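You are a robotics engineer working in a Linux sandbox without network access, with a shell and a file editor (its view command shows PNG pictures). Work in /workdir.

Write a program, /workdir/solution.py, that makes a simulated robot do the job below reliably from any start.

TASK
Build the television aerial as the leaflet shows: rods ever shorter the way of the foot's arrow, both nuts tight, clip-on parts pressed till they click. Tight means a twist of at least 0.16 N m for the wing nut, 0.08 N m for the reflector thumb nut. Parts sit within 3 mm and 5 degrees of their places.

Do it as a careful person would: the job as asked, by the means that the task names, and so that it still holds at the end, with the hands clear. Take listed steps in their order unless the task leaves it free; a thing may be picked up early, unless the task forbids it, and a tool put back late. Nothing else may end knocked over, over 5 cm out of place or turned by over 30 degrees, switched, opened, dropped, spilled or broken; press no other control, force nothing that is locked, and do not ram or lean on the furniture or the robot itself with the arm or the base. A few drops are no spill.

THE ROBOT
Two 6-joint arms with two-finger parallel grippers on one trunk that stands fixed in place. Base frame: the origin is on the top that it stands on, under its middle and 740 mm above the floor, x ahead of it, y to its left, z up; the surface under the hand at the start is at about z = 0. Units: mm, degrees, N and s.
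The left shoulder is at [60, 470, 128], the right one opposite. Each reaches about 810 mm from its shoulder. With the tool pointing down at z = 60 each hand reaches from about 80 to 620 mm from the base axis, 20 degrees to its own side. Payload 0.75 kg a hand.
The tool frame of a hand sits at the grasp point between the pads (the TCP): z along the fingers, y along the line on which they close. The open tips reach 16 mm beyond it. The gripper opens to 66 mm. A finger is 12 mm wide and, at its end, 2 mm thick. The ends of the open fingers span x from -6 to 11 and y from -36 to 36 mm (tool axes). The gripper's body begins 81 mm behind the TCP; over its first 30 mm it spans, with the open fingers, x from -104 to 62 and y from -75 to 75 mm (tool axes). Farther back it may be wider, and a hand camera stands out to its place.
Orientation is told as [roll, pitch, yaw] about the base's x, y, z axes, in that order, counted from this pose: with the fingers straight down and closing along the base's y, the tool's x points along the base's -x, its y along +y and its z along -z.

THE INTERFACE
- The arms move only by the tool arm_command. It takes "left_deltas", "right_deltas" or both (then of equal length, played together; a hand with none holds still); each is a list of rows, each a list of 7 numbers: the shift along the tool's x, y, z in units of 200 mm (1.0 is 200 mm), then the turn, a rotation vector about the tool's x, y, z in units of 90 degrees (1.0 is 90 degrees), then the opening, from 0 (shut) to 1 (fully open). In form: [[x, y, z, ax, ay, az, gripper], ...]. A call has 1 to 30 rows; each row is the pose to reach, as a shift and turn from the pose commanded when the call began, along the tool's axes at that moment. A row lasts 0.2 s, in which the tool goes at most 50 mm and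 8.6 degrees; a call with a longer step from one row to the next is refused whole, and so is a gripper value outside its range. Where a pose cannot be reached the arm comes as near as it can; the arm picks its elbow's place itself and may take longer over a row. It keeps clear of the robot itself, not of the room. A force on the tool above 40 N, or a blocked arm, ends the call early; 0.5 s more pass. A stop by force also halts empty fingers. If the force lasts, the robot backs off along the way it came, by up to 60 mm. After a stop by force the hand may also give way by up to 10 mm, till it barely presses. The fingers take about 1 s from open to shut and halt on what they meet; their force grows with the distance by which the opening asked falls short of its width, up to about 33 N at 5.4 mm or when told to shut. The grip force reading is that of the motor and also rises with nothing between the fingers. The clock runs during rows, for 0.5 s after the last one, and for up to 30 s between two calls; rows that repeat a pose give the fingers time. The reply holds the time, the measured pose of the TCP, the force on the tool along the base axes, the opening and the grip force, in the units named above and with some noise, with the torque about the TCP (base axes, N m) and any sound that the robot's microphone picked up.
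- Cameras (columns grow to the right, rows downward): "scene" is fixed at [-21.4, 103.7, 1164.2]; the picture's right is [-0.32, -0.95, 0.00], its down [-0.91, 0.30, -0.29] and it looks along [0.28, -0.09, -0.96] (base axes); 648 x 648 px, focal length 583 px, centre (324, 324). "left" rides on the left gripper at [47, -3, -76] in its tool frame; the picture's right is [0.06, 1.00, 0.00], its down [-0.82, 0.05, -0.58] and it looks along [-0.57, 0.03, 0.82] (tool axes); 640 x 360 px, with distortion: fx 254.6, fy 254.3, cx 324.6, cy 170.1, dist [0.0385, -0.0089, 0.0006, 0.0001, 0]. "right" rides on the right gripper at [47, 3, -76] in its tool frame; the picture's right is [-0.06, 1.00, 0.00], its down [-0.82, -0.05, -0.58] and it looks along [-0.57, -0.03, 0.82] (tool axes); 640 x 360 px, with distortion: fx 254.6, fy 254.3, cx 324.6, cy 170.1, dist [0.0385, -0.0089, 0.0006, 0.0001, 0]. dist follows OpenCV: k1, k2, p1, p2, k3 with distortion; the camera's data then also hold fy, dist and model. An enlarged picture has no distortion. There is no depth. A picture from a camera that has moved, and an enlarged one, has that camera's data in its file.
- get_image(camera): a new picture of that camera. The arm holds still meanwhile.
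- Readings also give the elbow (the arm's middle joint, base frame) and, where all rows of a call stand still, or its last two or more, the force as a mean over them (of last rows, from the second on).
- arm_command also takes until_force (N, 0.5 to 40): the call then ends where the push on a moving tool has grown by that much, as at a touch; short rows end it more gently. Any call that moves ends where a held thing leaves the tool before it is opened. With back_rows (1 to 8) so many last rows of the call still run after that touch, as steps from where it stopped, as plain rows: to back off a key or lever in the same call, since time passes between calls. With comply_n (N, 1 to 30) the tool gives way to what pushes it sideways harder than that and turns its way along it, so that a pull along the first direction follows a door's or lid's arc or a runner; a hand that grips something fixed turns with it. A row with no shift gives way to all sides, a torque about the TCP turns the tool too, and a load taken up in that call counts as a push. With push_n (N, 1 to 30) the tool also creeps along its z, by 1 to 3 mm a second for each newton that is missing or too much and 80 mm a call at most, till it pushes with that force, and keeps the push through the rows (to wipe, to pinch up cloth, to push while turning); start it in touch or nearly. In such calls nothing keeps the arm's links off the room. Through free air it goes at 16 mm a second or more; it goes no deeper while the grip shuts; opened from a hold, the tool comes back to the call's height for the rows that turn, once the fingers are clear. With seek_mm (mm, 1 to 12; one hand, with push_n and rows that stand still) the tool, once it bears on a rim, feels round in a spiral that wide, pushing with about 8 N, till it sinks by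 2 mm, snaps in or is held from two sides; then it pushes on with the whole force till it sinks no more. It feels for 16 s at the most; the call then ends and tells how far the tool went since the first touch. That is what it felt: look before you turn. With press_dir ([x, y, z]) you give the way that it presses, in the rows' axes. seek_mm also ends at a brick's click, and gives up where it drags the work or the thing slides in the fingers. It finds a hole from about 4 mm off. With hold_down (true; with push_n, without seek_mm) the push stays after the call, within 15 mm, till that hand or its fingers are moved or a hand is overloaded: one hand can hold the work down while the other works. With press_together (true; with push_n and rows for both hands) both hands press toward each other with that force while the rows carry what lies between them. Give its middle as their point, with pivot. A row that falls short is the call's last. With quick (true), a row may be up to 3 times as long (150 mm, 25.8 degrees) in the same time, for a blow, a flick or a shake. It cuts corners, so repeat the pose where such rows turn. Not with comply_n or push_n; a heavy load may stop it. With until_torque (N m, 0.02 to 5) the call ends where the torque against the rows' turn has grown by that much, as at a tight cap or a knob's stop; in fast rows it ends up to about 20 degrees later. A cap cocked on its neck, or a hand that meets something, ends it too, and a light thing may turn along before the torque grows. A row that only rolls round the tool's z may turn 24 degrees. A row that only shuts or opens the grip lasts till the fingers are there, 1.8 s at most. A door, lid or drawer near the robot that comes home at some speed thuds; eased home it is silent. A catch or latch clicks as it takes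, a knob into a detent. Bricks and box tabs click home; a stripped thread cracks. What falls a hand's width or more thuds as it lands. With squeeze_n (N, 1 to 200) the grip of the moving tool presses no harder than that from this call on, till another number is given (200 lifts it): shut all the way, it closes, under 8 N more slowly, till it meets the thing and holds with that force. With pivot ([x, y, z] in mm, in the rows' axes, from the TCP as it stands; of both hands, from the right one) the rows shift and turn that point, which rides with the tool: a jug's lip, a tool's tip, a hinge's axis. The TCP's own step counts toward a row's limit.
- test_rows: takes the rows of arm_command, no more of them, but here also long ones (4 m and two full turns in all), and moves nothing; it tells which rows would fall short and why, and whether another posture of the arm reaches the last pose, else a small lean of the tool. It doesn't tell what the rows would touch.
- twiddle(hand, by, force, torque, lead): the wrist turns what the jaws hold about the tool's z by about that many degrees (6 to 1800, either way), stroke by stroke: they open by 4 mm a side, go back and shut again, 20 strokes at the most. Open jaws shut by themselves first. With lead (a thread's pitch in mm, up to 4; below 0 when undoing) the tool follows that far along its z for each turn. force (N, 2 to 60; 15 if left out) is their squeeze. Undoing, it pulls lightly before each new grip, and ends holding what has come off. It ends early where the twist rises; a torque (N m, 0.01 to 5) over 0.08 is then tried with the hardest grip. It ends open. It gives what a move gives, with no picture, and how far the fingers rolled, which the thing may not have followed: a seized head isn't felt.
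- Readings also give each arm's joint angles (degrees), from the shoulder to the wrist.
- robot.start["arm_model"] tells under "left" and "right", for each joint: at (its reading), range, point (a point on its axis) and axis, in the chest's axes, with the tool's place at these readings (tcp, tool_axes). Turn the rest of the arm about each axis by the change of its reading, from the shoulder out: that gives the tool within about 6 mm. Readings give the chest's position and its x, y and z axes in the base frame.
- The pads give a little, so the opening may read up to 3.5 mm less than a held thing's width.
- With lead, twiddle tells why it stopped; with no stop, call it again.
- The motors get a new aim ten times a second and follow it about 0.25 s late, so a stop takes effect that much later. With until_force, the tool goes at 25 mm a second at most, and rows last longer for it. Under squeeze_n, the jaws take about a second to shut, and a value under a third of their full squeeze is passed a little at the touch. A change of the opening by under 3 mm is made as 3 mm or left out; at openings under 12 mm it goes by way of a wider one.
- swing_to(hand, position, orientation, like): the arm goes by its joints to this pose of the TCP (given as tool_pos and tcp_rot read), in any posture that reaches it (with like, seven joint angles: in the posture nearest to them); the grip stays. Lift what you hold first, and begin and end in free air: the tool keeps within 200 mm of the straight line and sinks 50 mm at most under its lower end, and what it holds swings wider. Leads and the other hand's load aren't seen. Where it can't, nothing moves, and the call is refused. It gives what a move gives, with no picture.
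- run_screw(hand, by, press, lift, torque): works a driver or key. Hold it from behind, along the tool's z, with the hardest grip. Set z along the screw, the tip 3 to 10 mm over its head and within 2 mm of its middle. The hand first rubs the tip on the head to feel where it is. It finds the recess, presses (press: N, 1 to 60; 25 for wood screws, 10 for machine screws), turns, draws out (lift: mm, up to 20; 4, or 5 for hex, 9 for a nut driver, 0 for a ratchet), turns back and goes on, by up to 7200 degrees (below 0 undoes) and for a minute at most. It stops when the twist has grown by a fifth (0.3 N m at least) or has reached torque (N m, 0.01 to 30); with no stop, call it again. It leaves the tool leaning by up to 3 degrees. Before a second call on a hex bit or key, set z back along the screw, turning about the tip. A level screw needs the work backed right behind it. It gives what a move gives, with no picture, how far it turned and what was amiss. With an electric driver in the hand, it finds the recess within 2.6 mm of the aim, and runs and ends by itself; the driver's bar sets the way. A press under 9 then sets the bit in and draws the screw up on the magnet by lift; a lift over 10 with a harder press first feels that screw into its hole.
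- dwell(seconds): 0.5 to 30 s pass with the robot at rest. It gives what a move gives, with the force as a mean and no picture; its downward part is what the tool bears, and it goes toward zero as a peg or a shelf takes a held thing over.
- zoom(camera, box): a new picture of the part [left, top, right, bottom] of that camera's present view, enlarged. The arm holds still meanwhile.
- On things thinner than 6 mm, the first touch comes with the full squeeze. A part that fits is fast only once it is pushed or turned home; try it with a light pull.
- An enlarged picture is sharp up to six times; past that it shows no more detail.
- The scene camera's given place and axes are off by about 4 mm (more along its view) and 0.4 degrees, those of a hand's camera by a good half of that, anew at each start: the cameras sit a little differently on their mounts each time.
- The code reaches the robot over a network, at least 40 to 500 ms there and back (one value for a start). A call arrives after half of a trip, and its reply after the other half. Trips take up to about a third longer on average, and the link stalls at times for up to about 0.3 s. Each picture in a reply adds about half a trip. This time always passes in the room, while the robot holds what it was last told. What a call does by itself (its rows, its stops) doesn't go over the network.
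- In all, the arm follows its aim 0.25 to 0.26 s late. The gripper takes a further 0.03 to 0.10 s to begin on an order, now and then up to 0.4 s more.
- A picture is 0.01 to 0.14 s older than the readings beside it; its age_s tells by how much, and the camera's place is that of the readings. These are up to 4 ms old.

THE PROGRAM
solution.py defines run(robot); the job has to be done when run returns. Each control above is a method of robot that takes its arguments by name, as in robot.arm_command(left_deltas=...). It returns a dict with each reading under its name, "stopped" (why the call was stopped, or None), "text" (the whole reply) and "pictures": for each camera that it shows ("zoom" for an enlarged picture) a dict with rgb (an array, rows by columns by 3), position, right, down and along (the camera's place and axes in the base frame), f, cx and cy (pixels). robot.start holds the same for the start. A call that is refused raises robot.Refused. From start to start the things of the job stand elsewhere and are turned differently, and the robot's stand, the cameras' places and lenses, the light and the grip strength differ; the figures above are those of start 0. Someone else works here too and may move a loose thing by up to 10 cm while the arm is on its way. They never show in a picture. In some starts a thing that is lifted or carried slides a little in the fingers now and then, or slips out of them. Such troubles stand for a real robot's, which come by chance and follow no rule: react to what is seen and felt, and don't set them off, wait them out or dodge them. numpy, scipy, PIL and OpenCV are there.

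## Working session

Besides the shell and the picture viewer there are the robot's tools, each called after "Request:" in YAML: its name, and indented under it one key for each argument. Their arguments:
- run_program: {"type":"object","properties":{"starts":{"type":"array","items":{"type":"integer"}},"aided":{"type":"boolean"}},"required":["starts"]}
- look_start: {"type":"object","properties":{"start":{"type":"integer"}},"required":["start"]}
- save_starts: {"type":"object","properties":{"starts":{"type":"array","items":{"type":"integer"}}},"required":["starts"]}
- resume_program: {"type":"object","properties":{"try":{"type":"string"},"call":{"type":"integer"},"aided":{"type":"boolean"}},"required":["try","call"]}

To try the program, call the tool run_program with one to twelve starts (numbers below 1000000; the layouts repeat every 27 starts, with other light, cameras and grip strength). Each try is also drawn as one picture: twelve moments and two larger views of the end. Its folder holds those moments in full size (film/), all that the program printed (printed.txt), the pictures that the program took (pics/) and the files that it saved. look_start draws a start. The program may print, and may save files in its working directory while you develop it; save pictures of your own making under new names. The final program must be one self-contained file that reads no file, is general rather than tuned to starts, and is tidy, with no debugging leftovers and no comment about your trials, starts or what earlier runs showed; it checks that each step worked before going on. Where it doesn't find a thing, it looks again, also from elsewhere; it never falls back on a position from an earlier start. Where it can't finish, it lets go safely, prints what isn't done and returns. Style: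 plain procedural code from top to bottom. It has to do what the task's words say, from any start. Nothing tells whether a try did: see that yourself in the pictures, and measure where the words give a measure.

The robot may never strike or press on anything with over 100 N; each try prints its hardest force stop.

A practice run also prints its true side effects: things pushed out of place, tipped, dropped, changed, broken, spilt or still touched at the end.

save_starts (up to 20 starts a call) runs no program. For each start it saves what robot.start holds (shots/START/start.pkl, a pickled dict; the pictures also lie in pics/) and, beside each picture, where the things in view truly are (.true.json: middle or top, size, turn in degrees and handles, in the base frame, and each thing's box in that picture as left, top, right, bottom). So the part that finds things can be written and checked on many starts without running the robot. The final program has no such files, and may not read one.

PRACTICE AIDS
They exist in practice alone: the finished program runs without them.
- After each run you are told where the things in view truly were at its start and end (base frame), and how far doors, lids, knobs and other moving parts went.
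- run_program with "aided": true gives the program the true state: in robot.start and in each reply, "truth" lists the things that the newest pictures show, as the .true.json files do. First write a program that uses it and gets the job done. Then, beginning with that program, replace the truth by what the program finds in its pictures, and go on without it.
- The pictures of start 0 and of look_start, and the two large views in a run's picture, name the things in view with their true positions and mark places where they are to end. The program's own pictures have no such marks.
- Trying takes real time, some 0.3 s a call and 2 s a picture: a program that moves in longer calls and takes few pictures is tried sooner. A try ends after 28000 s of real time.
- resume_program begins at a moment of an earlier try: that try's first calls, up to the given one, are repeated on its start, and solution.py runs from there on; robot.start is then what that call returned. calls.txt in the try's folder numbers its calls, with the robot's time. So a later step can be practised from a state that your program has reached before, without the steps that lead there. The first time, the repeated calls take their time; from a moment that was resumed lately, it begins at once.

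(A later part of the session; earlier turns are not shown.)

```bash
cd /workdir && sed -n 1600,1960p solution.py
```

```text
def adjust_all(views):
    """Fits all cameras and all things to all the views at once, and the arms to the cameras."""
    cameras = list({id(view["camera"]): view["camera"] for view in views if view["camera"] is not SCENE}.values())
    bodies = standing()
    for camera in cameras:
        if gap(camera["T"], expected(camera))[0] > 4:
            camera["T"] = expected(camera)
    ties = [tie(None, camera, 2, 0.5, expected(camera)) for camera in cameras] + [tie(None, SCENE, 5, 0.5)]
    for name, body in WORLD.items():
        flat = {"board": (0.01, 0.01), "tray": (3, 1), "leaflet": (5, 1), "foot": (3, 1)}.get(name)
        ties.append(tie(None, body, (flat[0], flat[0], 0.02), (0.02, 0.02, flat[1])) if flat else rest_tie(body))
    information, _ = fit(views, bodies, cameras + [SCENE] + bodies, ties, rounds=(7, 3), most=150)
    doubts = np.linalg.inv(information)
    for i, camera in enumerate(cameras):
        camera["doubt"] = doubts[6 * i:6 * i + 6, 6 * i:6 * i + 6]
    for hand in {camera["hand"] for camera in cameras}:
        fit_model(hand)


def complete(views):
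    """Brings all views into agreement, drops what they do not bear out and looks for what is missing."""
    for _ in range(2):
        adjust_all(views)
        for name in LOOKS:
            if name in WORLD and WORLD[name]["matched"] < 0.62:
                del WORLD[name]
        if missing():
            look_for(views, missing())
    adjust_all(views)


def arrow_shows(views, T):
    """How much brighter than its plate the foot is where it has its arrow, if it lies at T."""
    points, ratios = apply(T, np.array([(x, y, 13.0) for y in (0, 18) for x in (56, 65, 74, 83, 89)])), []
    for view in views:
        local = apply(inv(view["camera"]["T"]), points)
        pixels = np.int32(project(view, local))
        seen = np.all((pixels > 0) & (pixels < view["size"]), 1)
        seen &= in_sight(view["camera"]["T"][:3, 3], points, standing() + blind(view))
        bright = np.zeros(len(points))
        bright[seen] = view["image"][pixels[seen, 1], pixels[seen, 0]].mean(1) + 12
        ratios += [on / beside for on, beside in bright.reshape(2, -1).T if on and beside]
    return np.median(ratios or [1])


def heed_arrow(views):
    """Makes sure which way round the foot lies."""
    foot = WORLD["foot"]
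    foot["T"] = max(foot["T"], foot["T"] @ pose(R=rot(EZ, 180)), key=lambda T: arrow_shows(views, T))
    if arrow_shows(views, foot["T"]) < 1.25:
        raise Trouble("the foot's arrow is not to be seen")


def learn_from(view):
    """Uses a hand's wide view to know the arm better. Tells whether it was of use."""
    camera = view["camera"]
    arm = ARM[camera["hand"]]
    if not (len(arm["samples"]) > 1 and register(view, 2) or register(view, 4 if len(arm["samples"]) > 2 else 8)):
        return False
    arm["samples"].append(camera)
    fit_model(camera["hand"])
    return True


def scan_aims(hand):
    """Spots spread over the hand's half of the bench, first those with most known things round them."""
    board, s = WORLD["board"]["T"][:3, 3], -SIDE[hand]
    aims = [np.array([x, y, 10.0]) for x, y in ((board[0] + 25, board[1] + 70 * s), (board[0] + 50, board[1] + 300 * s),
                                                (board[0] + 40, board[1] + 430 * s), (190, 300 * s), (200, 60 * s))]
    return sorted(aims, key=lambda aim: -min(3, sum(np.linalg.norm(middle(b) - aim) < 170 for b in standing("board"))))


def survey():
    """Finds the things on the bench and calibrates both arms."""
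    picture = RIG["robot"].start["pictures"]["scene"]
    SCENE.update(picture=picture, T=camera_pose(picture))
    for hand in HANDS:
        rest(hand)
    views = [scene_view()]
    find_fixtures(views[0])
    look_for(views, missing())
    for hand in HANDS:
        mounts = []
        for aim in scan_aims(hand):
            if go_and_look(hand, aim):
                camera = hand_camera(hand)
                wide, close = hand_view(camera), dict(hand_view(camera, aim, 260), area=(aim - 230, aim + 230))
                mounts.append(mount_from(close))
                ARM[hand]["mount"] = mounts[np.argmin([sum(gap(a, b)[0] for b in mounts) for a in mounts])]
                wide["blind"] = close["blind"] = blind_spots(camera)
                if learn_from(wide):
                    views += [wide, close]
        rest(hand)
        if len(ARM[hand]["samples"]) < 3:
            raise Trouble(f"the {hand} camera does not see enough of the bench")
    complete(views)
    if "foot" not in WORLD:
        raise Trouble("the foot is not to be found")
    heed_arrow(views)
    WORLD["foot"]["group"] = "aerial"


# ---------------------------------------------------------------- planning how a part is taken, turned and brought

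FITTED = ["foot"]   # what has been built so far; each of its parts knows its "seat" on the one under it
LEANS = np.arange(0, 360, 10)
ALL_ROUND = [rot(EZ, angle) @ EX for angle in range(0, 180, 30)]
# A pinch: the point between the pads, the way they close, the width there, how far the tips reach past the point,
# and the most that the hand may lean when the part is fitted in this hold.
PINCHES = {"mast": [((0, 0, 60), EX, 20, 6, 60), ((0, 0, 45), EX, 20, 6, 60), ((0, 0, 60), EY, 20, 6, -1),
                    ((0, 0, 97), EY, 22, 4, 30)] + [((x, 0, 97), EZ, 10, 4, -1) for x in (-24, 24)]
           + [((0, 0, z), axis, 20, bite, -1) for axis in (EX, EY) for z, bite in ((25, 6), (78, 6), (35, -1), (55, -1), (75, -1))],
           "boom": [((0, 0, -4.5), EY, 15, 3.5, 30)] + [((x, 0, -7.5), EZ, 15, 4, 95) for x in (-75, 64)],
           "clamp": [((0, 0, -2), EY, 22, 3.5, 30), ((0, 0, -1), EX, 30, 3, -1)]
           + [((0, y, z), EX, 30, 2, -1) for y in (-9, 9) for z in (-4.5, 0)] + [((x, 0, -1), EY, 22, 2, -1) for x in (-9, 9)],
           "wing nut": [((0, 0, 5.5), EY, 13.8, 3.5, 0), ((0, 0, 7), EY, 13.8, 1.5, -1)]
           + [((0, 0, 12.5), rot(EZ, roll) @ EX, 35.5, bite, -1) for roll in (-16, -8, 0, 8, 16) for bite in (3.3, 4.4, 5.5)]
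           + [((0, 0, z), EX, 35.5, 1.5, -1) for z in (9, 12.5)] + [((0, 0, 7), EZ, 14, bite, -1) for bite in (3.3, 1, -1.5)]
           + [((0, 0, 3), rot(EZ, yaw) @ EY, 13.8, 2, -1) for yaw in (-40, -20, 20, 40)],
           "reflector": [((-34, 0, 78), EX, 12, 8, 20), ((-34, 0, 63), EY, 14.6, 4, 60), ((-10, 0, -3), EY, 22, 4, 40)],
           "thumb nut": [((0, 0, z), axis, 16.1, bite, most) for axis in ALL_ROUND
                         for z, bite, most in ((9.5, 3, 30), (7.5, 1.5, -1))]
           + [((0, 0, 7), EZ, 14, bite, -1) for bite in (3, -2)],
           "dipole": [((0, 0, 17), EX, 38, 6, 30), ((0, 0, 19.5), EY, 44, 3, -1), ((0, 0, -6), EY, 21.9, 3, -1)],
           "balun": [((0, 0, z), axis, 9.4, bite, most) for axis in ALL_ROUND for z, bite, most in ((22, 4, 30), (18, 2.5, -1))]
           + [((0, 0, 0.9), EX, 31.2, 4, -1), ((0, 0, 0.9), EY, 37.1, 4, -1)],
           "lid": [((0, 0, z), axis, width, bite, most) for axis, width in ((EX, 43.1), (EY, 49.1))
                   for z, bite, most in ((-1, 3, 30), (0.5, 2, -1), (-4.5, 2, -1))],
           "cap": [((0, 0, z), axis, 16, bite, most) for axis in ALL_ROUND for z, bite, most in ((9.5, 4, 30), (7, 2.5, -1))]
           + [((0, 0, 8.5), EZ, 17, bite, -1) for bite in (4, -2)],
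           **{colour: [((0, 0, 8), EX, 14, 4, 20)] + [((x, 0, z), EY, 21.9, 2.5, -1) for x in (-5, 5) for z in (-5.5, -4.2, -2.5)]
              for colour in RODS}}
# The ways in which a part may be put down, and by how many degrees it may be off them when it is let go.
RESTS = {"mast": ([ON_SIDE, ON_SIDE.T], 0), "boom": ([UPRIGHT], 0), "clamp": ([UPRIGHT, ON_SIDE, ON_SIDE.T], 10),
         "wing nut": ([UPRIGHT] + [ON_SIDE @ rot(EZ, roll) for roll in (-12, 12)], 20),
         "reflector": ([UPRIGHT], 0), "thumb nut": ([UPRIGHT, ON_SIDE], 10), "dipole": ([UPRIGHT, ON_END, ON_END.T], 0),
         "balun": ([UPRIGHT], 40), "lid": ([UPRIGHT, ON_SIDE, ON_END], 0), "cap": ([UPRIGHT, ON_SIDE], 20),
         **{colour: ([UPRIGHT, ON_END, ON_END.T], 10) for colour in RODS}}
HOLDS = {}                                # name -> all the ways to hold that part
SHUNNED = {name: [] for name in STEPS}    # name -> the holds that have been tried on it without getting it anywhere
MISSES = {name: 0 for name in STEPS}      # name -> how often in a row it has not been got off the bench
CLEARED = {name: [] for name in STEPS}    # name -> the parts that have been put aside for it


def place_of(name, turn=0):
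    parent, place = STEPS[name][:2]
    return (WORLD[parent]["T"] if parent in FITTED else place_of(parent)) @ pose(place, rot(EZ, turn))


def places_of(name):
    return [place_of(name, turn) for turn in range(0, 360, STEPS[name][2])]


def planned(name):
    return body_at(place_of(name), SHAPES[name])


def stand_off(tool):
    """How far back along its fingers a hand begins and ends a grasp: less up on the aerial, where the arms are stretched."""
    return np.where(tool[..., 2, 3] > 120, 22.0, 45.0)


def drawn_back(tool, share=1.0):
    out = tool.copy()
    out[..., :3, 3] -= share * stand_off(tool)[..., None] * tool[..., :3, 2]
    return out


def holds_of(name):
    """Every pinch at every lean and either way round, for each hand; "T" is the tool's pose in the part's frame."""
    if name not in HOLDS:
        part, holds = [body_at(np.eye(4), SHAPES[name])], []
        for (point, axis, width, bite, most), sign, lean in itertools.product(PINCHES[name], (1, -1), LEANS):
            along = rot(axis, lean) @ (EY if axis[2] else -EZ)
            T = frame(point, sign * axis, along) @ pose(bite * EZ - PAD)
            clear = all(clearance(finger_bodies(T @ pose(-back * EZ), width + 5), part, 1) >= 1 for back in (0, 8, 20))
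            tips = np.array([T @ (x, s * (width / 2 + 3), PAD[2] + 0.3, 1) for x in (-2, 9.3) for s in (1, -1)])
            holds.append({"T": T, "tips": tips, "width": width,
                          "clear": clear and clearance([body_at(T, PALM)], part, 4) >= 4,
                          "fits": -along[2] >= np.cos(np.radians(max(most, 0) + 1)) and most >= 0})
        HOLDS[name] = [dict(hold, hand=hand) for hand in HANDS for hold in holds]
    return HOLDS[name]


def reach_costs(name, poses, rise=20):
    """For each pose of the part and each hold, how awkward that is; infinite out of reach or too near the bench."""
    if len(poses) > 24:
        return np.vstack([reach_costs(name, poses[i:i + 24], rise) for i in range(0, len(poses), 24)])
    holds = holds_of(name)
    costs = np.full((len(poses), len(holds)), np.inf)
    for hand in HANDS:
        index = np.array([i for i, hold in enumerate(holds) if hold["clear"] and hold["hand"] == hand])
        tools = poses[:, None] @ np.array([holds[i]["T"] for i in index])
        rows, columns = np.nonzero(tools[..., 2, 2] < 0.1)
        tools = tools[rows, columns]
        room = joint_room(joints_for(hand, np.array([tools, drawn_back(tools), shifted(tools, rise * EZ)]))).min(0)
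        palm = (tools[:, 2, :3] @ PALM["corners"].T).min(1) + tools[:, 2, 3]
        tips = (np.array([holds[i]["tips"] for i in index])[columns] @ poses[rows, :3].transpose(0, 2, 1)).reshape(-1, 3)
        tip = (tips[:, 2] - support_height(tips)).reshape(len(rows), -1).min(1) if len(rows) else 0
        cost = (1.2 * np.arccos(np.minimum(-tools[:, 2, 2], 1)) + 0.15 * np.maximum(12 - room, 0)
                + 0.1 * np.maximum(25 - palm, 0) + 1.5 * np.abs(tools[:, 2, 1]))
        good = (room > 0.5) & (palm > 9) & (tip > 0.6)
        costs[rows[good], index[columns[good]]] = cost[good]
    return costs


def finger_room(name, T, hold, obstacles):
    """How far each finger can stand off the part at T while the hand comes and goes, and what that costs; None if it cannot."""
    hand, tool, part = hold["hand"], T @ hold["T"], [body_at(T, SHAPES[name])]
    if hand_fits(hand, tool, hold["width"], obstacles, 0.6, 5):
        for room, spare, cost in ((6, 3, 0), (4, 3, 0.3), (3, 1.8, 1), (2.5, 0.6, 1.8)):
            width = hold["width"] + 2 * room
            way_in = (hand_fits(hand, drawn_back(tool, t), width, obstacles, 0.6 + 4 * t, 5) for t in (0, 0.2, 0.4, 0.7, 1))
            if (clearance(finger_bodies(shifted(tool, (spare - 0.6) * EZ), width), obstacles, spare) >= spare
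                    and all(way_in) and clearance(finger_bodies(tool, width), part, 1) >= 1):
                return room, cost
    return None


def way_out(name, T, hold, obstacles):
    """The shift that takes the held part from T into free air: straight up, or else up and back along the fingers."""
    hand, tool, shape = hold["hand"], T @ hold["T"], SHAPES[name]
    under = [WORLD["board"], WORLD["tray"]] + [WORLD[n] for n in FITTED if clearance([body_at(T, shape)], [WORLD[n]], 2) < 2]
    above = [body for body in obstacles if not any(body is other for other in under)]
    for shift, things in ((40 * EZ, above), (22 * EZ - 35 * tool[:3, 2], obstacles), (6 * EZ - 50 * tool[:3, 2], obstacles)):
        end, load = shifted(tool, shift), [body_at(shifted(T, shift), shape)]
        if (all(clearance([body_at(shifted(T, t * shift), shape)], things, 0) > -0.7 for t in np.linspace(0.1, 0.9, 9))
                and clearance(load, obstacles + link_bodies(hand, joints_for(hand, end)), 4) >= 4
                and all(hand_fits(hand, shifted(tool, t * shift), hold["width"], obstacles, 3 * t, 5) for t in (0.3, 0.6, 1))):
            return shift
    return None


def stop_at(name, T, hold, obstacles, fitting=False):
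    """How the hand takes or leaves the part at T in this hold, and what that adds to the cost; None if it cannot."""
    room = finger_room(name, T, hold, obstacles)
    out = room and (EZ if fitting else way_out(name, T, hold, obstacles))
    if out is None:
        return None
    near_robot = 45 - from_robot(T @ hold["T"], 45)
    return {"T": T, "hold": hold, "opening": hold["width"] + 2 * room[0], "out": out,
            "cost": room[1] + 0.5 * (1 - unit(out)[2]) + 0.05 * near_robot}


def allowed(stop):
    """Whether the robot itself lets the hand go to the stop."""
    if "allowed" not in stop:
        tool = stop["T"] @ stop["hold"]["T"]
        stop["allowed"] = guard_allows(stop["hold"]["hand"], tool, stand_off(tool))
    return stop["allowed"]


def awkwardness(name, obstacles, shift=0 * EZ):
    """The cost of the easiest way to take the part as it lies, or so much aside of that; infinite if there is none."""
    T, best = shifted(WORLD[name]["T"], shift), np.inf
    costs = reach_costs(name, T[None])[0]
    for i in np.argsort(costs):
        if costs[i] < best - 0.1 and (stop := stop_at(name, T, holds_of(name)[i], obstacles)) and allowed(stop):
            best = min(best, costs[i] + stop["cost"])
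    return best


def loose_near(body, reach, *but):
    """The loose parts within reach of the body, the nearest first."""
    gaps = {name: clearance([WORLD[name]], [body], reach) for name in STEPS if name in WORLD and name not in [*FITTED, *but]}
    return sorted((name for name in gaps if gaps[name] < reach), key=gaps.get)


def in_the_way(name, waiting):
    """The loose parts that had better go before this one is taken."""
    near, now = loose_near(WORLD[name], 70, name, *waiting), awkwardness(name, standing(name) + fixtures())
    enough = max(awkwardness(name, standing(name, *near) + fixtures()) + 1, 2) if near and now > 2 else now
    if now <= enough:
        return []
    for other in near[::-1]:
        fewer = [n for n in near if n != other]
        near = fewer if awkwardness(name, standing(name, *fewer) + fixtures()) <= enough else near
    return sorted(near, key=lambda other: awkwardness(other, standing(other) + fixtures()))


def shut_in_by(name):
    """The later parts that would be hard to get at once this one is fitted."""
    others, lasting = [], standing(*(n for n in STEPS if n not in FITTED)) + fixtures()
    for other in loose_near(planned(name), 170, name):
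        then = awkwardness(other, lasting + [planned(name)])
        if then > 1.5 and then > awkwardness(other, lasting) + 0.3:
            others.append(other)
    return others


def free_spots(name, avoided, least):
    """Spots of the bench with much room round them, and at least so much: some for both hands and some on each side."""
    grid = np.array([(x, y, 0.0) for x in range(110, 481, 15) for y in range(-510, 511, 15)])
    ring = 22 * np.array([rot(EZ, angle) @ EX for angle in range(0, 360, 45)])
    heights = support_height((grid[:, None] + ring).reshape(-1, 3)).reshape(len(grid), -1)
    grid[:, 2] = heights[:, 0]
    points = np.vstack([apply(b["T"], b["shape"]["probes"]) for b in standing(name) + robot_stands() + avoided])
    points = points[(points[:, 2] > 10) & (points[:, 2] < 250)]
    room = np.minimum(cKDTree(points[:, :2]).query(grid[:, :2])[0], 130) * (np.ptp(heights, axis=1) < 1)
    reach = np.array([np.linalg.norm((grid - SHOULDER[hand])[:, :2], axis=1) for hand in HANDS])
    spots = []
    for worth in (room - np.maximum(reach.max(0) - 490, 0), *(room - 0.4 * np.abs(r - 380) for r in reach)):
        worth[room < least] = -np.inf
        for _ in range(3):
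            best = np.argmax(worth)
            spots += [grid[best]] * int(np.isfinite(worth[best]))
            worth[np.linalg.norm(grid - grid[best], axis=1) < 60] = -np.inf
    return spots


def bench_poses(name, lying, avoided=(), least=0):
    """Poses in which the part can be put down on free spots; one way is that in which it has been lying."""
    shape, rests, poses = SHAPES[name], RESTS[name][0], []
    rests = rests + [lying[:3, :3]] * all(rest[2] @ lying[2, :3] < 0.97 for rest in rests)
    for spot, rest, yaw in itertools.product(free_spots(name, list(avoided), least), rests, range(0, 360, 30)):
        R = rot(EZ, yaw) @ rest
        T = pose(spot - R @ (shape["centre"] if name != "reflector" else [-15, 0, 0]), R)
        T[2, 3] += spot[2] - lowest(body_at(T, shape))
        poses.append(T)
    return poses


def lies_free(name, T, obstacles):
    """Whether the part can be put down at T, clear of all else and on one level."""
    points = apply(T, SHAPES[name]["probes"])
    low = points[points[:, 2] < points[:, 2].min() + 12]
    return (np.ptp(support_height(low)) < 1 and clearance([body_at(shifted(T, 2 * EZ), SHAPES[name])], obstacles, 1) >= 1
            and clearance([body_at(shifted(T, 12 * EZ), SHAPES[name])], obstacles, 10) >= 10)


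def best_legs(costs, first_goal, slack):
    """The cheapest way from pose 0 to a goal, as legs (from pose, hold, to pose, hold that the hand stands as there)."""
    to_go = np.where(np.arange(len(costs)) >= first_goal, 0.0, np.inf)
    holds, rounds = np.arange(costs.shape[1]), []
    for _ in range(4):
        options = costs + to_go[:, None]
        options[0] = np.inf
        ends, value, stands = options.argmin(0), options.min(0), holds.copy()
        on_bench = options[:first_goal].argmin(0), options[:first_goal].min(0)
        for steps in range(-slack // 10, slack // 10 + 1):
            other = holds - holds % len(LEANS) + (holds + steps) % len(LEANS)
            better = on_bench[1][other] + 0.25 * steps ** 2 < value
            ends[better], stands[better] = on_bench[0][other][better], other[better]
            value[better] = on_bench[1][other][better] + 0.25 * steps ** 2
        totals = costs[:first_goal] + value
        to_go = np.r_[totals.min(1) + 3, to_go[first_goal:]]
        rounds.append((totals.argmin(1), ends, stands))
    legs, at = [], 0
    while np.isfinite(to_go[0]) and at < first_goal:
        best, ends, stands = rounds.pop()
        legs.append((at, best[at], ends[best[at]], stands[best[at]]))
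        at = legs[-1][2]
    return legs


def first_leg(name, goals, fitting):
    """The first leg of the best way to bring the part to one of the goals, by way of the bench if need be; or None."""
    holds, obstacles = holds_of(name), standing(name) + fixtures()
    for direct in (True, False):
        poses = np.array([WORLD[name]["T"], *([] if direct else bench_poses(name, WORLD[name]["T"])), *goals])
        costs, first_goal, stops = reach_costs(name, poses), len(poses) - len(goals), {}
```

```bash
cd /workdir && sed -n 1960,2330p solution.py
```

```text
        costs, first_goal, stops = reach_costs(name, poses), len(poses) - len(goals), {}
        np.add.at(costs[0], SHUNNED[name], 0.7)
        if fitting:
            costs[first_goal:] = np.where([hold["fits"] for hold in holds],
                                          2 * reach_costs(name, poses[first_goal:], STEPS[name][3] + 14), np.inf)
        while legs := best_legs(costs, first_goal, RESTS[name][1]):
            visits = [stop for leg in legs for stop in (leg[:2], leg[2:])]
            unchecked = [stop for stop in visits if stop not in stops]
            if not unchecked:
                barred = next((stop for stop in visits if not allowed(stops[stop])), None)
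                if barred is None:
                    return {"index": legs[0][1], "from": stops[visits[0]], "to": stops[visits[1]], "last": len(legs) == 1}
                costs[barred] = np.inf
            for at, hold in dict.fromkeys(unchecked):
                at_place = fitting and at >= first_goal
                if at > 0 and not at_place and not lies_free(name, poses[at], obstacles):
                    costs[at] = np.inf
                    break
                stop = stops[at, hold] = stop_at(name, poses[at], holds[hold], obstacles, at_place)
                costs[at, hold] += stop["cost"] if stop else np.inf
    return None


def leaning(leans, yaws):
    """Poses of the tool with its fingertips at the origin, pointing down or leaning by these angles to every side."""
    tilts = [UPRIGHT] + [rot(rot(EZ, azimuth) @ EX, lean) for lean in leans for azimuth in range(0, 360, 30)]
    return np.array([pose(R=tilt @ rot(EZ, yaw) @ FINGERS_DOWN) @ pose(-PAD) for tilt in tilts for yaw in yaws])


def ways_aside(name, obstacles):
    """Shifts along the bench that take a part to where it can be taken, the best first."""
    body, options = WORLD[name], []
    for mm, angle in itertools.product((14, 25, 50), range(0, 360, 30)):
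        shift = mm * rot(EZ, angle) @ EX
        path = [body_at(shifted(body["T"], t * shift + 1.5 * EZ), body["shape"]) for t in np.linspace(0.1, 1, 6)]
        if clearance(path, obstacles, 0) >= 0:
            options.append((awkwardness(name, obstacles, shift) + abs(mm - 25) / 50, shift))
    return [shift for cost, shift in sorted(options, key=lambda option: option[0]) if np.isfinite(cost)]


def shoving_pose(name, shift, obstacles):
    """A hand, and a pose in which its shut fingertips stand behind or on the part to shove it by the shift; or None."""
    body, turns = WORLD[name], leaning((15, 30, 45), range(0, 360, 45))
    points = sorted({pinch[0] for pinch in PINCHES[name]}, key=lambda point: np.linalg.norm(point - body["shape"]["centre"]))
    for back, point, hand in itertools.product((20, 14, 8, 4, 0, -5), points[::1 + len(points) // 3], HANDS):
        tip = apply(body["T"], np.array(point)) - back * unit(shift)
        tools = pose([*tip[:2], lowest(body) + 3]) @ turns
        for tool in tools[(joint_room(joints_for(hand, tools)) > 3) & (np.abs(tools[:, 2, 1]) < 0.4)]:
            while (apart := clearance(finger_bodies(tool, SHUT), [body], 7)) < 0.5:
                tool = shifted(tool, max(0.5, -apart) * EZ)
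            way = [drawn_back(tool), *(shifted(tool, t * shift) for t in (0, 0.3, 0.6, 1))]
            if (apart < 7 and all(hand_fits(hand, T, SHUT, obstacles, 1.5) for T in way)
                    and guard_allows(hand, tool, stand_off(tool))):
                return hand, tool
    return None


def plan(name, fitting):
    """The first leg of the way to the part's place, or else to a spot well out of the way; or None."""
    for hand in HANDS:
        forget_trim(hand)
    if not fitting:
        avoided = [WORLD[name], *(planned(n) for n in STEPS if n not in FITTED)]
        legs = (first_leg(name, bench_poses(name, WORLD[name]["T"], avoided, least), False) for least in (80, 50, 25))
        return next(filter(None, legs), None)
    leg = first_leg(name, places_of(name), True)
    if leg is None and name == "boom" and "seat" not in WORLD[name]:
        # A boom on its side may have to be laid on the mast the wrong way round, to be taken from above there.
        return first_leg(name, [place_of(name, 180)], True)
    return leg


# ---------------------------------------------------------------- measuring from close by

def shows(view, body):
    local = apply(inv(view["camera"]["T"]), middle(body))
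    off = np.abs(project(view, local) - view["size"] / 2) - view["size"] / 2
    return local[2] < body["shape"]["radius"] or off.max() * local[2] < 1.3 * body["shape"]["radius"] * view["f"]


def unknowns(cameras, bodies, loose):
    """The poses that a fit to these cameras' views may change, and what is known of them beforehand."""
    held, nodes, ties = [arm["held"] for arm in ARM.values()], [], []
    for hand, camera in cameras.items():
        arm = ARM[hand]
        nodes.append(camera)
        ties.append(tie(None, camera, 1.5, 0.4, expected(camera)))
        if arm["held"]:
            pads = {"T": camera["T"] @ inv(arm["mount"]) @ pose(PAD)}
            nodes += [pads, WORLD[arm["held"]]]
            ties += [tie(camera, pads, (2, 0.5, 2), (2, 6, 2)), tie(pads, nodes[-1], 0.01, 0.01)]
    for name, body in WORLD.items():
        if name == loose:
            ties.append(tie(WORLD[STEPS[name][0]], body, 3, (4, 4, 15), body["seat"]) if name in FITTED else resting_tie(name))
        elif name == "foot":
            ties.append(tie(None, body, (1.0, 1.0, 0.02), (0.02, 0.02, 0.5)))
        elif name in FITTED:
            ties.append(tie(WORLD[STEPS[name][0]], body, 0.3, 1.0 if name == "mast" else 0.6, body["seat"]))
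        elif name not in held and any(body is b for b in bodies):
            ties.append(tie(None, body, 0.8, min(2, 50 / body["shape"]["radius"])))
        else:
            continue
        nodes.append(body)
    return nodes, ties


def supports(matches, cameras, subjects):
    """How well each camera's views bear out each list of bodies that they show."""
    groups = [[m for m in matches if m["view"]["camera"] is camera and any(m["body"] is body for body in bodies)]
              for camera in cameras for bodies in subjects]
    return [support(group) for group in groups if sum(len(m["weight"]) for m in group) > 50] or [0.0]


def bring_to_rest(name, eye):
    """One eye is unsure of distance: but a part does not sink into what is under it, nor does a small one hover over it."""
    body = WORLD[name]
    body["T"] = max(body["T"], laid_down(body["T"], body["shape"], eye, 25), key=lambda T: T[2, 3])
    points, ray = apply(body["T"], body["shape"]["probes"]), eye - middle(body)
    air = np.min(points[:, 2] - support_height(points))
    if 0 < air < 6 and body["shape"]["radius"] < 25 and not loose_near(body, 2, name):
        body["T"] = shifted(body["T"], -ray / ray[2] * air)


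def observe(views, loose=None, search=0.0):
    """Corrects the hands' poses and grips by the views, and the pose of one loose part; with both hands' views, the aerial's too.

    The last view of each hand is a wide one. Gives the weakest support of these things."""
    cameras = {view["camera"]["hand"]: view["camera"] for view in views}
    wide = list({view["camera"]["hand"]: view for view in views}.values())
    bodies = [body for body in WORLD.values() if any(shows(view, body) for view in views)]
    subjects = [[WORLD[name]] for name in (loose, *(ARM[hand]["held"] for hand in cameras)) if name]
    subjects += [[WORLD[name] for name in FITTED if name != loose]] * (len(cameras) == 2)
    nodes, ties = unknowns(cameras, bodies, loose)
    starts, results = [dict(node) for node in nodes], []
    for stages in ([(views, search)], [(wide, 4), (views, 1.5)], [(views, 0 if search else 3)], [(wide, 12), (views, 3)]):
        for node, start in zip(nodes, starts):
            node["T"] = start["T"]
        for some, reach in stages:
            _, matches = fit(some, bodies, nodes, ties, WORLD.values(), reach, rounds=(12, 7, 4, 3), most=500)
        shares = supports(matches, cameras.values(), subjects)
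        results.append((np.mean(shares) + 0.5 * support(matches), min(shares), [dict(node) for node in nodes]))
        if min(shares) > 0.7:
            break
    _, weakest, ends = max(results, key=lambda result: result[0])
    for node, start, end in zip(nodes, starts, ends):
        node.update(end)
        if "shape" in node and not any(node is body for group in subjects for body in group):
            node["T"] = start["T"]
    if loose and len(cameras) == 1:
        bring_to_rest(loose, views[0]["camera"]["T"][:3, 3])
    for hand, camera in cameras.items():
        arm = ARM[hand]
        tool = camera["T"] @ inv(arm["mount"])
        arm["trim"] = tool @ inv(modelled_pose(hand, arm["q"], arm["model"]))
        if arm["held"]:
            arm["grip"] = inv(tool) @ WORLD[arm["held"]]["T"]
        update_pose(hand)
        if weakest < 0.5 and not arm["held"]:
            POOR_EYES.append(camera["T"][:3, 3])
    return weakest


def resting_tie(name):
    """A part that lies nearly flat on one level lies quite flat there."""
    body = WORLD[name]
    T, upward = body["T"], np.argmax(np.abs(body["T"][2, :3]))
    axis, points = T[:3, upward] * np.sign(T[2, upward]), apply(T, body["shape"]["probes"])
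    ground = support_height(points[points[:, 2] < points[:, 2].min() + 9])
    if name == "mast" or axis[2] < np.cos(np.radians(8 if body["shape"]["radius"] < 60 else 2)) or np.ptp(ground) > 1:
        return rest_tie(body)
    flat = pose(middle(body), rot(np.cross(axis, EZ), np.degrees(np.arccos(min(axis[2], 1))))) @ pose(-middle(body)) @ T
    rise = ground[0] - lowest(body_at(flat, body["shape"]))
    if abs(rise) >= 3:
        return rest_tie(body)
    up = np.arange(3) == upward
    return tie(None, body, np.where(up, 0.4, 6), np.where(up, 10, 0.5), shifted(flat, rise * EZ))


def part_views(camera, body):
    """Enlarged views that cover the part, and last a wide one."""
    shape = body["shape"]
    length = shape["high"] - shape["low"]
    count = int(length.max() / 110) + 1
    steps = (np.arange(count) - (count - 1) / 2)[:, None] * np.eye(3)[np.argmax(length)] * length.max() / count
    size = np.linalg.norm(length) + 25 if count == 1 else 130
    aims = [aim for aim in apply(body["T"], shape["centre"] + steps) if unit(apply(inv(camera["T"]), aim))[2] > 0.62]
    return [hand_view(camera, aim, size) for aim in aims] + [hand_view(camera, middle(body), max(260, 2.3 * shape["radius"]))]


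def like_before(name, T, before):
    """Of the poses in which the part looks as at T, the nearest to the one before; a round one has its x axis level."""
    turn = 180 if name == "wing nut" else STEPS[name][2] if name in STEPS else 360
    if name in ROUND:
        x = np.cross(T[:3, 2], EZ) if abs(T[2, 2]) < 0.9 else before[:3, 0]
        T = frame(T[:3, 3], np.cross(T[:3, 2], x), T[:3, 2])
    return min((T @ pose(R=rot(EZ, angle)) for angle in range(0, 360, max(turn, 180))), key=lambda twin: gap(twin, before)[1])


def face(name):
    """Brings a free hand's camera to where it sees a loose part well. Gives that hand, or None."""
    body = WORLD[name]
    aim, far = middle(body), 170 + 0.45 * body["shape"]["radius"]
    points = apply(body["T"], body["shape"]["probes"][::1 + len(body["shape"]["probes"]) // 50])
    for distances, elevations, margin in (((far, far + 50), (65, 50), 30),
                                          ((far - 35, far + 20, far + 110), (85, 68, 50, 35), 14)):
        for hand in sorted(HANDS, key=lambda hand: np.linalg.norm(aim - SHOULDER[hand])):
            if go_and_look(hand, aim, distances, elevations, points, margin):
                return hand
    return None


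def inspect(name):
    """Looks from close by at where a loose part is thought to lie. Tells whether it may be there."""
    body, known, hand = WORLD[name], standing(name), face(name)
    if hand is None:
        return True
    aim, before, views = middle(body), body["T"], part_views(hand_camera(hand), body)
    whole, small = views[0] if len(views) == 2 else views[-1], body["shape"]["radius"] < 50
    observe(views, name, search=4)
    if name == "boom":
        body["T"] = best_twin(views[:-1], body, known)
        observe(views, name)
    if name != "boom" or body["support"] < 0.6:
        first, look = dict(body), look_of(name, before)
        found = recognise([whole], name, look, [(whole, apply(before, look[1]))], known, also=[before, body["T"]])
        body["T"] = found["T"]
        observe(views, name)
        if first["support"] > body["support"] + (0.12 if small else -0.03):
            body.update(first)
        enough = 0.75 if name == "clamp" else 0.64 if small else 0.5
        if body["support"] < (0.8 if found["colour"] < 0.25 < found["shown"] else enough):
            del WORLD[name]
            look_for([dict(views[-1], area=(aim - 170, aim + 170))], [name])
            return False
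    body["T"] = like_before(name, body["T"], before)
    body.pop("score", None)
    return True


def in_doubt(names):
    """Those of the parts that have not been found, or only so faintly that they may be some other small shiny thing."""
    return [name for name in names if name not in WORLD or name in ("clamp", "wing nut") and WORLD[name].get("score", 2) < 1.03]


def search(names):
    """Looks all over the bench for those of the parts that are in doubt: with the fixed camera, and then with the hands'."""
    if not in_doubt(names):
        return
    for hand in HANDS:
        rest(hand)
    look_for([scene_view()], in_doubt(names))
    aside = min(30 * RIG["searches"], 60) * rot(EZ, 137.5 * RIG["searches"]) @ EX   # each time from other places
    RIG["searches"] += 1
    for x, y in itertools.product((60, 230, 400), range(-680, 600, 170)):
        hand, aim = "left" if y > 0 else "right", aside + (x, y, 10)
        if in_doubt(names) and go_and_look(hand, aim, (250, 320), (75, 55)):
            look_for([dict(hand_view(hand_camera(hand), aim, 260), area=(aim - 200, aim + 200))], in_doubt(names))


def fit_aerial(view, T, search):
    """Fits what has been built, as one rigid thing, from this pose of the foot on. Gives how well it fits, and that pose."""
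    parts, foot = [WORLD[name] for name in FITTED], WORLD["foot"]
    foot["T"] = T
    for name in FITTED[1:]:
        WORLD[name]["T"] = WORLD[STEPS[name][0]]["T"] @ WORLD[name]["seat"]
    ties = [tie(None, foot, (200, 200, 0.02), (0.02, 0.02, 8))] + [tie(foot, part, 0.05, 0.05) for part in parts[1:]]
    fit([view], parts, parts if search else [], ties, WORLD.values(), search, rounds=(9, 6, 3) if search else (3,))
    share = sum(part["matched"] * part["seen"] for part in parts) / (30 + sum(part["seen"] for part in parts))
    return share - 0.1 * bool(search), foot["T"]


def follow_aerial(view):
    """Finds the aerial again, which may have been pushed along the bench: near where it stood, or else further round."""
    before = WORLD["foot"]["T"]
    results = [fit_aerial(view, before, 0)]
    for yaws, search in (((0, -5, 5, -10, 10), 30), (range(-42, 43, 3), 190)):
        rough = sorted((fit_aerial(view, before @ pose(R=rot(EZ, yaw)), search) for yaw in yaws), key=lambda r: -r[0])
        results += [fit_aerial(view, T, 10) for _, T in rough[:3]]
        share, T = max(results, key=lambda result: result[0])
        if share > 0.45:
            break
    fit_aerial(view, T if share > 0.35 else before, 0)


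def take_stock():
    """Checks with the fixed camera that all things lie as they are thought to, and looks for those that do not."""
    for hand in HANDS:
        rest(hand)
    view, unlike = scene_view(), {}
    follow_aerial(view)
    for name in [name for name in STEPS if name in WORLD and "seat" not in WORLD[name]]:
        body = judge([view], name, WORLD[name]["T"], standing(name))
        if body["shown"] > 0.6 and body["edges"] + 0.5 * body["colour"] < 0.75:
            unlike[name] = WORLD.pop(name)
    look_for([view], missing())
    WORLD.update({**unlike, **WORLD})


def locate(name):
    """Makes sure of how a loose part lies now, unless it has just been measured on the aerial."""
    if "seat" in WORLD.get(name, ()):
        return
    for _ in range(12):
        search([name])
        if name not in WORLD:
            break
        place = middle(WORLD[name])
        if inspect(name):
            return
        REJECTED.append((name, place))
    REJECTED.clear()
    if not found_on_aerial(name):
        raise Trouble(f"the {name} is not to be found")


def station(hand, aim, subjects, coming=()):
    """Takes the free hand to where its camera sees the subjects round the aim well, and from aside of the other one."""
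    obstacles = [*WORLD.values(), *fixtures(), *arm_bodies(OTHER[hand]), *coming]
    screens = [*WORLD.values(), *arm_bodies(OTHER[hand])]
    other = unit((ARM[OTHER[hand]]["T"] @ ARM[OTHER[hand]]["mount"])[:3, 3] * [1, 1, 0] - aim * [1, 1, 0])
    groups = [apply(body["T"], body["shape"]["probes"]) for body in subjects]
    groups = [points[np.argsort(np.linalg.norm(points - aim, axis=1))[:90:2]] for points in groups]
    worth, ranked = {}, []
    for order, T in enumerate(viewpoints(hand, aim, (180, 230, 290), (15, 28, 42))):
        eye = (T @ ARM[hand]["mount"])[:3, 3]
        key = tuple(np.round(eye))
        if key not in worth:
            seen = min(in_sight(eye, points, screens).mean() for points in groups)
            aside = 1 - (unit((eye - aim) * [1, 1, 0]) @ other) ** 2
            busy = hidden(np.array([aim + 3 * (aim - eye)]), aim, WORLD["leaflet"], 0)[0]
            worth[key] = ((0.05 + seen) * (0.4 + aside) * (1.4 - unit(eye - aim)[2]) / (100 + np.linalg.norm(eye - aim))
                          * 0.6 ** busy * 0.4 ** letdowns(eye))
        ranked.append((worth[key] / (1 + order / 1000), T))
    ranked.sort(key=lambda entry: -entry[0])
    travel_to_any(hand, (T for _, T in ranked if hand_fits(hand, T, FULL_WIDTH, obstacles, 25, 25)))


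def close_views(aim):
    return [hand_view(camera, aim, size) for camera in map(hand_camera, HANDS) for size in (60, 210)]


# ---------------------------------------------------------------- taking, putting down and fitting

def pad_point(hand):
    return apply(ARM[hand]["T"], PAD)


def grips(hand):
    """Whether the fingers are as far apart as the part is wide."""
    return -6.2 < ARM[hand]["width"] - ARM[hand]["hold"]["width"] < 3


def check_grip(hand):
    if not grips(hand):
        raise Trouble(f"the {ARM[hand]['held']} is not in the fingers")


def skim(hand, tool):
    """Lowers fingertips that are just over the bench till they touch it, so that they get hold of a thin edge that lies on it."""
    height = min(map(lowest, finger_bodies(tool, ARM[hand]["opening"]))) - support_height(pad_point(hand)[None])[0]
    if height < 2.2:
        move(hand, shifted(tool, -(height + 3.0) * EZ), 1.5, free=False)


def pick_up(name, stop):
    """Goes over the part, measures it once more, grips and lifts it, and measures how it sits in the fingers."""
    hold, body, opening = stop["hold"], WORLD[name], stop["opening"]
    hand, before = hold["hand"], body["T"]
    arm, above = ARM[hand], drawn_back(before @ hold["T"])
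    wide = FULL_WIDTH if hand_fits(hand, above, FULL_WIDTH, standing() + fixtures(), 8) else opening
    set_fingers(hand, min(wide, arm["opening"]))
```

```bash
cd /workdir && sed -n 2330,2620p solution.py
```

```text
    set_fingers(hand, min(wide, arm["opening"]))
    travel(hand, above)
    set_fingers(hand, wide)
    body.pop("seat", None)
    observe(part_views(hand_camera(hand), body), name, search=4)
    if body["support"] < 0.5 or gap(before, body["T"])[0] > 10:
        body["T"] = before
        raise Trouble(f"the {name} does not lie as it did")
    body["T"] = like_before(name, body["T"], before)
    if clearance(finger_bodies(body["T"] @ hold["T"], opening - 2), standing(name), 0) < -1:
        raise Trouble(f"there is no room for the fingers at the {name}")
    set_fingers(hand, opening)
    arm.update(taken=dict(stop, T=body["T"]), hold=hold, among=opening)
    tool = body["T"] @ hold["T"]
    settle(hand, tool @ pose(-16 * EZ), (2.0, 1.5, 4.0))
    if np.abs(settle(hand, tool, (1.5, 1.5, 1.1), free=False)).max() > 2.8:
        raise Trouble(f"the fingers do not get to the {name}")
    if name == "wing nut" and abs(body["T"][2, 0]) > 0.15:
        skim(hand, tool)
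    set_fingers(hand, 0, squeeze_n=SOFT.get(name, 200))
    arm.update(held=name, grip=inv(hold["T"]))
    body.pop("group", None)
    check_grip(hand)
    move(hand, shifted(tool, stop["out"]), 4.0)
    check_grip(hand)
    camera = hand_camera(hand)
    observe([hand_view(camera, pad_point(hand), size) for size in (60, 220)], search=3)


def farthest_move(hand, shift, pace):
    """Shifts the hand by as much of this as it can reach."""
    ends = [shifted(ARM[hand]["T"], share * shift) for share in np.linspace(1, 0, 9)]
    move(hand, next((T for T in ends if joint_room(joints_for(hand, T)) > -2), ends[-1]), pace)


def let_go(hand, opening):
    """Opens the fingers and draws the hand back along them."""
    arm = ARM[hand]
    arm["held"] = None
    set_fingers(hand, opening, squeeze_n=200)
    arm["among"] = None
    ends = [arm["T"] @ pose(-back * EZ) for back in (45, 35, 28)]
    end = next((T for T in ends if hand_fits(hand, T, opening, standing() + fixtures(), 4)), drawn_back(arm["T"]))
    farthest_move(hand, end[:3, 3] - arm["T"][:3, 3], 5.0)


def put_down(hand, stop):
    """Lowers the held part onto the bench at the stop and lets go."""
    arm, name = ARM[hand], ARM[hand]["held"]
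    tool = stop["T"] @ stop["hold"]["T"]
    tool = shifted(tool, EZ * (lowest(body_at(stop["T"], SHAPES[name])) - lowest(body_at(tool @ arm["grip"], SHAPES[name]))))
    travel(hand, shifted(tool, stop["out"]))
    check_grip(hand)
    move(hand, shifted(tool, -1.5 * EZ), 2.5, free=False)
    WORLD[name]["T"] = stop["T"]
    let_go(hand, stop["opening"])


def shove(name):
    """Shoves a part that lies where it cannot be taken out into the open. Tells whether there is a way to."""
    body, obstacles = WORLD[name], standing(name) + fixtures()
    body.pop("seat", None)
    ways = ways_aside(name, obstacles)[:6] if lowest(body) < 25 else []
    for shift in sorted(ways, key=lambda way: sum(unit(way) @ unit(old) > 0.9 for old in body.get("shoved", []))):
        if found := shoving_pose(name, shift, obstacles):
            break
    else:
        return False
    (hand, tool), before, MISSES[name] = found, middle(body), 0
    body.setdefault("shoved", []).append(shift)
    set_fingers(hand, 23)
    travel(hand, drawn_back(tool))
    observe(part_views(hand_camera(hand), body), name, search=4)
    if body["support"] < 0.5 or np.linalg.norm(middle(body) - before) > 6:
        raise Trouble(f"the {name} does not lie as it did")
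    tool, ARM[hand]["among"] = shifted(tool, middle(body) - before), SHUT
    set_fingers(hand, SHUT)
    settle(hand, tool @ pose(-10 * EZ), (1.5, 1.5, 3))
    for end in (-3.5 * EZ, shift - 3.5 * EZ):
        move(hand, shifted(tool, end), 2.0, free=False)
    let_go(hand, SHUT)
    body["T"] = shifted(body["T"], 0.8 * shift)
    return True


def fetch(name, fitting, waiting=()):
    """Takes the part, by way of the bench if need be, till it can be brought where it is to go. Gives the stop there.

    Parts that are in its way are put aside first; the waiting ones are those that it is itself in the way of."""
    for _ in range(9):
        locate(name)
        blocking = [other for other in in_the_way(name, waiting) if len(waiting) < 3 and CLEARED[name].count(other) < 2]
        if blocking:
            CLEARED[name].append(blocking[0])
            put_aside(blocking[0], (*waiting, name))
            continue
        leg = plan(name, fitting)
        if (leg is None or MISSES[name] >= 2 and SHAPES[name]["radius"] < 35) and shove(name):
            continue
        if leg is None:
            raise Trouble(f"there is no way to take the {name}")
        MISSES[name] += 1
        SHUNNED[name] += [leg["index"] - leg["index"] % len(LEANS) + (leg["index"] + k) % len(LEANS) for k in (-1, 0, 1)]
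        pick_up(name, leg["from"])
        MISSES[name] = 0
        if leg["last"]:
            return leg["to"]
        put_down(leg["to"]["hold"]["hand"], leg["to"])
        del SHUNNED[name][-3:]
    raise Trouble(f"the {name} does not come to lie as it should")


def put_aside(name, waiting=()):
    stop = fetch(name, False, waiting)
    put_down(stop["hold"]["hand"], stop)
    del SHUNNED[name][-3:]
    locate(name)


def place_to_leave(hand):
    """Where to put down the held part as it sits in the fingers now: on a free spot, or else where it was taken."""
    arm, name = ARM[hand], ARM[hand]["held"]
    hold, obstacles = dict(arm["hold"], T=inv(arm["grip"])), standing() + fixtures()
    poses = np.array(bench_poses(name, arm["taken"]["T"]))
    tools = poses @ hold["T"]
    room = joint_room(joints_for(hand, tools))
    costs = tools[:, 2, 2] + 2 * np.abs(tools[:, 2, 1]) + 0.15 * np.maximum(12 - room, 0)
    stops = (stop_at(name, poses[i], hold, obstacles) for i in np.argsort(costs)[:60] if lies_free(name, poses[i], obstacles))
    return next((stop for stop in stops if stop and allowed(stop)), arm["taken"])


def empty_hand(hand):
    """After trouble: puts down what is still held, and takes the fingers out from among things."""
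    arm, name = ARM[hand], ARM[hand]["held"]
    if name and grips(hand) and not posture_is_free(hand, arm["q"], 4):
        farthest_move(hand, 35 * EZ, 4.0)
    if name and grips(hand):
        put_down(hand, place_to_leave(hand))
    elif name or arm["among"]:
        let_go(hand, max(arm["among"], arm["width"] + 4))
        if name:
            WORLD[name]["T"] = laid_down(WORLD[name]["T"], SHAPES[name], middle(WORLD[name]) + EZ)


def over_place(hand, turn, height):
    """The tool's pose that has the held part so high over its place."""
    arm = ARM[hand]
    return place_of(arm["held"], turn) @ pose(height * EZ) @ inv(arm["grip"])


def offset(name, turn):
    """Where the part is, as seen from its place."""
    return inv(place_of(name, turn)) @ WORLD[name]["T"]


def askew(name, error, axes):
    """Whether the part is turned from its place, about its first two or all three axes, by more than the cameras may err."""
    return np.degrees(np.linalg.norm(rotvec(error)[:axes])) > 4 + 50 / SHAPES[name]["radius"]


def beside_place(hand, turn):
    """A pose of the tool a little over and beside the place, from which its camera sees where the part is to go."""
    arm, name = ARM[hand], ARM[hand]["held"]
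    parent, _, _, entry = STEPS[name]
    aim, points = apply(place_of(name), entry * EZ), apply(WORLD[parent]["T"], SHAPES[parent]["probes"])
    points = points[np.argsort(np.linalg.norm(points - aim, axis=1))[:120:2]]
    over, obstacles, options = over_place(hand, turn, entry + 14), standing() + fixtures(), []
    for mm, angle in [(0, 0), *itertools.product((14, 26), range(0, 360, 45))]:
        T = shifted(over, mm * rot(EZ, angle) @ EX)
        load = [body_at(T @ arm["grip"], SHAPES[name])]
        if hand_fits(hand, T, arm["width"], obstacles, 7, 9) and clearance(load, obstacles, 7) >= 7:
            seen = seen_share(hand, T, arm["width"], points, load + [WORLD[n] for n in FITTED])
            options.append((seen - mm / 250 - max(12 - joint_room(joints_for(hand, T)), 0) / 20, T))
    return max(options, key=lambda option: option[0], default=(0, over))[1]


def watch(hand, turn):
    """Takes the other hand to where it sees the held part and its place."""
    name = ARM[hand]["held"]
    parent, _, _, entry = STEPS[name]
    seated = over_place(hand, turn, 0)
    coming = finger_bodies(seated, FULL_WIDTH) + [body_at(seated, PALM), body_at(place_of(name, turn), SHAPES[name])]
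    station(OTHER[hand], apply(place_of(name), entry * EZ), [WORLD[name], WORLD[parent]], coming)


def take_aim(hand, turn):
    """Measures with both cameras how the held part stands to its place, and brings it over that."""
    name = ARM[hand]["held"]
    entry = STEPS[name][3]
    for _ in range(5):
        before, aim = ARM[hand]["grip"], (apply(place_of(name), entry * EZ) + apply(WORLD[name]["T"], (entry - 14) * EZ)) / 2
        if observe(close_views(aim), search=5) < 0.5:
            watch(hand, turn)
        elif max(gap(before, ARM[hand]["grip"])) < 2.5:
            break
    else:
        raise Trouble(f"the {name} and its place are not to be made out")
    seated = over_place(hand, turn, 3)
    if not keeps_clear(hand, joints_for(hand, seated), seated, ARM[hand]["width"], standing() + fixtures(), -1, 0):
        raise Trouble(f"the {name} has turned too far in the fingers")
    settle(hand, over_place(hand, turn, entry + 9), (1.5, 1.5, 4))
    check_grip(hand)


def lower_into_place(hand, turn, enough):
    """Lowers the part gently till it is no more than so high over its place, lifting it a little where it catches."""
    name, caught, aside, drift = ARM[hand]["held"], 0, np.zeros(3), np.zeros(3)
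    height = entry = STEPS[name][3]
    take_aim(hand, turn)
    while caught < 16:
        move(hand, shifted(over_place(hand, turn, max(height - 7, enough - 6)), aside), 1.5, free=False)
        check_grip(hand)
        if not enough <= offset(name, turn)[2, 3] <= height - 2.5:
            observe(close_views(apply(place_of(name), entry * EZ)), search=3)
        error = offset(name, turn)
        reached, tipped = error[2, 3], askew(name, error, 2)
        if reached < enough:
            return
        if tipped or reached > height - 2.5:
            caught += 1 + tipped
            miss = (WORLD[name]["T"] - place_of(name))[:3, 3] * [1, 1, 0]
            drift = np.clip(drift + 0.4 * (miss - aside - drift), -1.2, 1.2)
            aside = 0.08 * caught * rot(EZ, 137.5 * caught) @ EX - drift
            if tipped or caught % 4 == 0 and reached > entry - 4:
                farthest_move(hand, (entry + 14 - reached) * EZ, 4.0)
                move(hand, beside_place(hand, turn), 4.0)
                take_aim(hand, turn)
                reached = height = entry
            else:
                move(hand, shifted(over_place(hand, turn, reached + 4), aside), 3.0)
        height = min(reached, height)
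    raise Trouble(f"the {name} does not go into its place")


# ---------------------------------------------------------------- pressing home and screwing down

CLICKING = ("mast", "dipole", "lid", "cap", *RODS)
NUTS = {"wing nut": 0.8, "thumb nut": 0.7}   # the pitch of each one's thread
# For turning a nut or pushing on a part: how high over its place the fingertips start, and how far apart they are.
TOUCHES = {"wing nut": (3.5, 46), "thumb nut": (6.5, 23), "mast": (101, 24), "boom": (4, 56), "dipole": (12, SHUT),
           "lid": (8, 26), "cap": (23, SHUT), **{colour: (18, SHUT) for colour in RODS}}


def bearing(hand, newtons):
    """What to add to the joints' command so that the fingertips bear straight down with that force."""
    poses = pose_for(hand, ARM[hand]["q"] + np.vstack([np.zeros(6), np.eye(6)]))
    heights = poses[:, 2] @ np.r_[PAD, 1]
    return newtons * (heights[0] - heights[1:]) * np.degrees(np.degrees(0.001)) / STIFFNESS


def clicks_due(name):
    """How many clicks are still to come in this step: its part's own, and one for each part that has popped off."""
    return (name in CLICKING) + RIG["heard"].count("pop") - RIG["heard"].count("snap")


def press(hand, name):
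    """Bears down ever harder till there is a click, and eases off to a light touch, lest the part be pulled off again.

    With the part in the fingers it stops short of the force limit, and of pushing them down along the part."""
    arm, due, top = ARM[hand], clicks_due(name), pad_point(hand)[2]
    touching = command_for(hand, arm["q"], np.tanh(30 * bearing(hand, 1)))
    for newtons in range(6, 31 if arm["held"] else 39, 4):
        if clicks_due(name) < due or arm["held"] and (np.linalg.norm(arm["force"]) > 29 or top - pad_point(hand)[2] > 8):
            break
        play(hand, [touching + bearing(hand, newtons + rise) for rise in (-2, 0, 0)])
    arm["goal"] = arm["q"]
    play(hand, list(np.linspace(arm["sent"], touching, 4)[1:]))


def swivelled(hand, q, degrees, point):
    """The posture with the hand rolled clockwise, in which the wrist keeps a point of the tool where it is at q."""
    rolled = q + np.eye(6)[5] * SIDE[hand] * degrees
    at = pose_for(hand, np.vstack([q, rolled, rolled + np.eye(6)[3:5]]))[:, :3] @ np.r_[point, 1]
    rolled[3:5] += np.linalg.lstsq((at[2:] - at[1]).T, at[0] - at[1])[0]
    return rolled


def swivel(hand, degrees, point, newtons=0):
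    """Rolls the hand about a point between its pads, bearing down meanwhile; shoulder and elbow stay as they are."""
    arm = ARM[hand]
    postures = [swivelled(hand, arm["goal"], angle, point) for angle in np.linspace(0, degrees, int(abs(degrees) / 16) + 2)[1:]]
    ahead, arm["goal"] = arm["sent"] - arm["goal"], postures[-1]
    commands = [q + ahead + bearing(hand, newtons) for q in postures]
    play(hand, commands + ([postures[-1] + ahead] if newtons else []), quick=True)


def touching_poses(name, stroke):
    """Hands and poses of the tool over a fitted part's place from which it can roll through the stroke, the best first."""
    height, opening = TOUCHES[name]
    place, obstacles, any_way = place_of(name), standing(name) + fixtures(), name in ROUND or opening == SHUT
    wings = np.degrees(rotvec(inv(place) @ WORLD[name]["T"])[2]) if name in NUTS else 90
```

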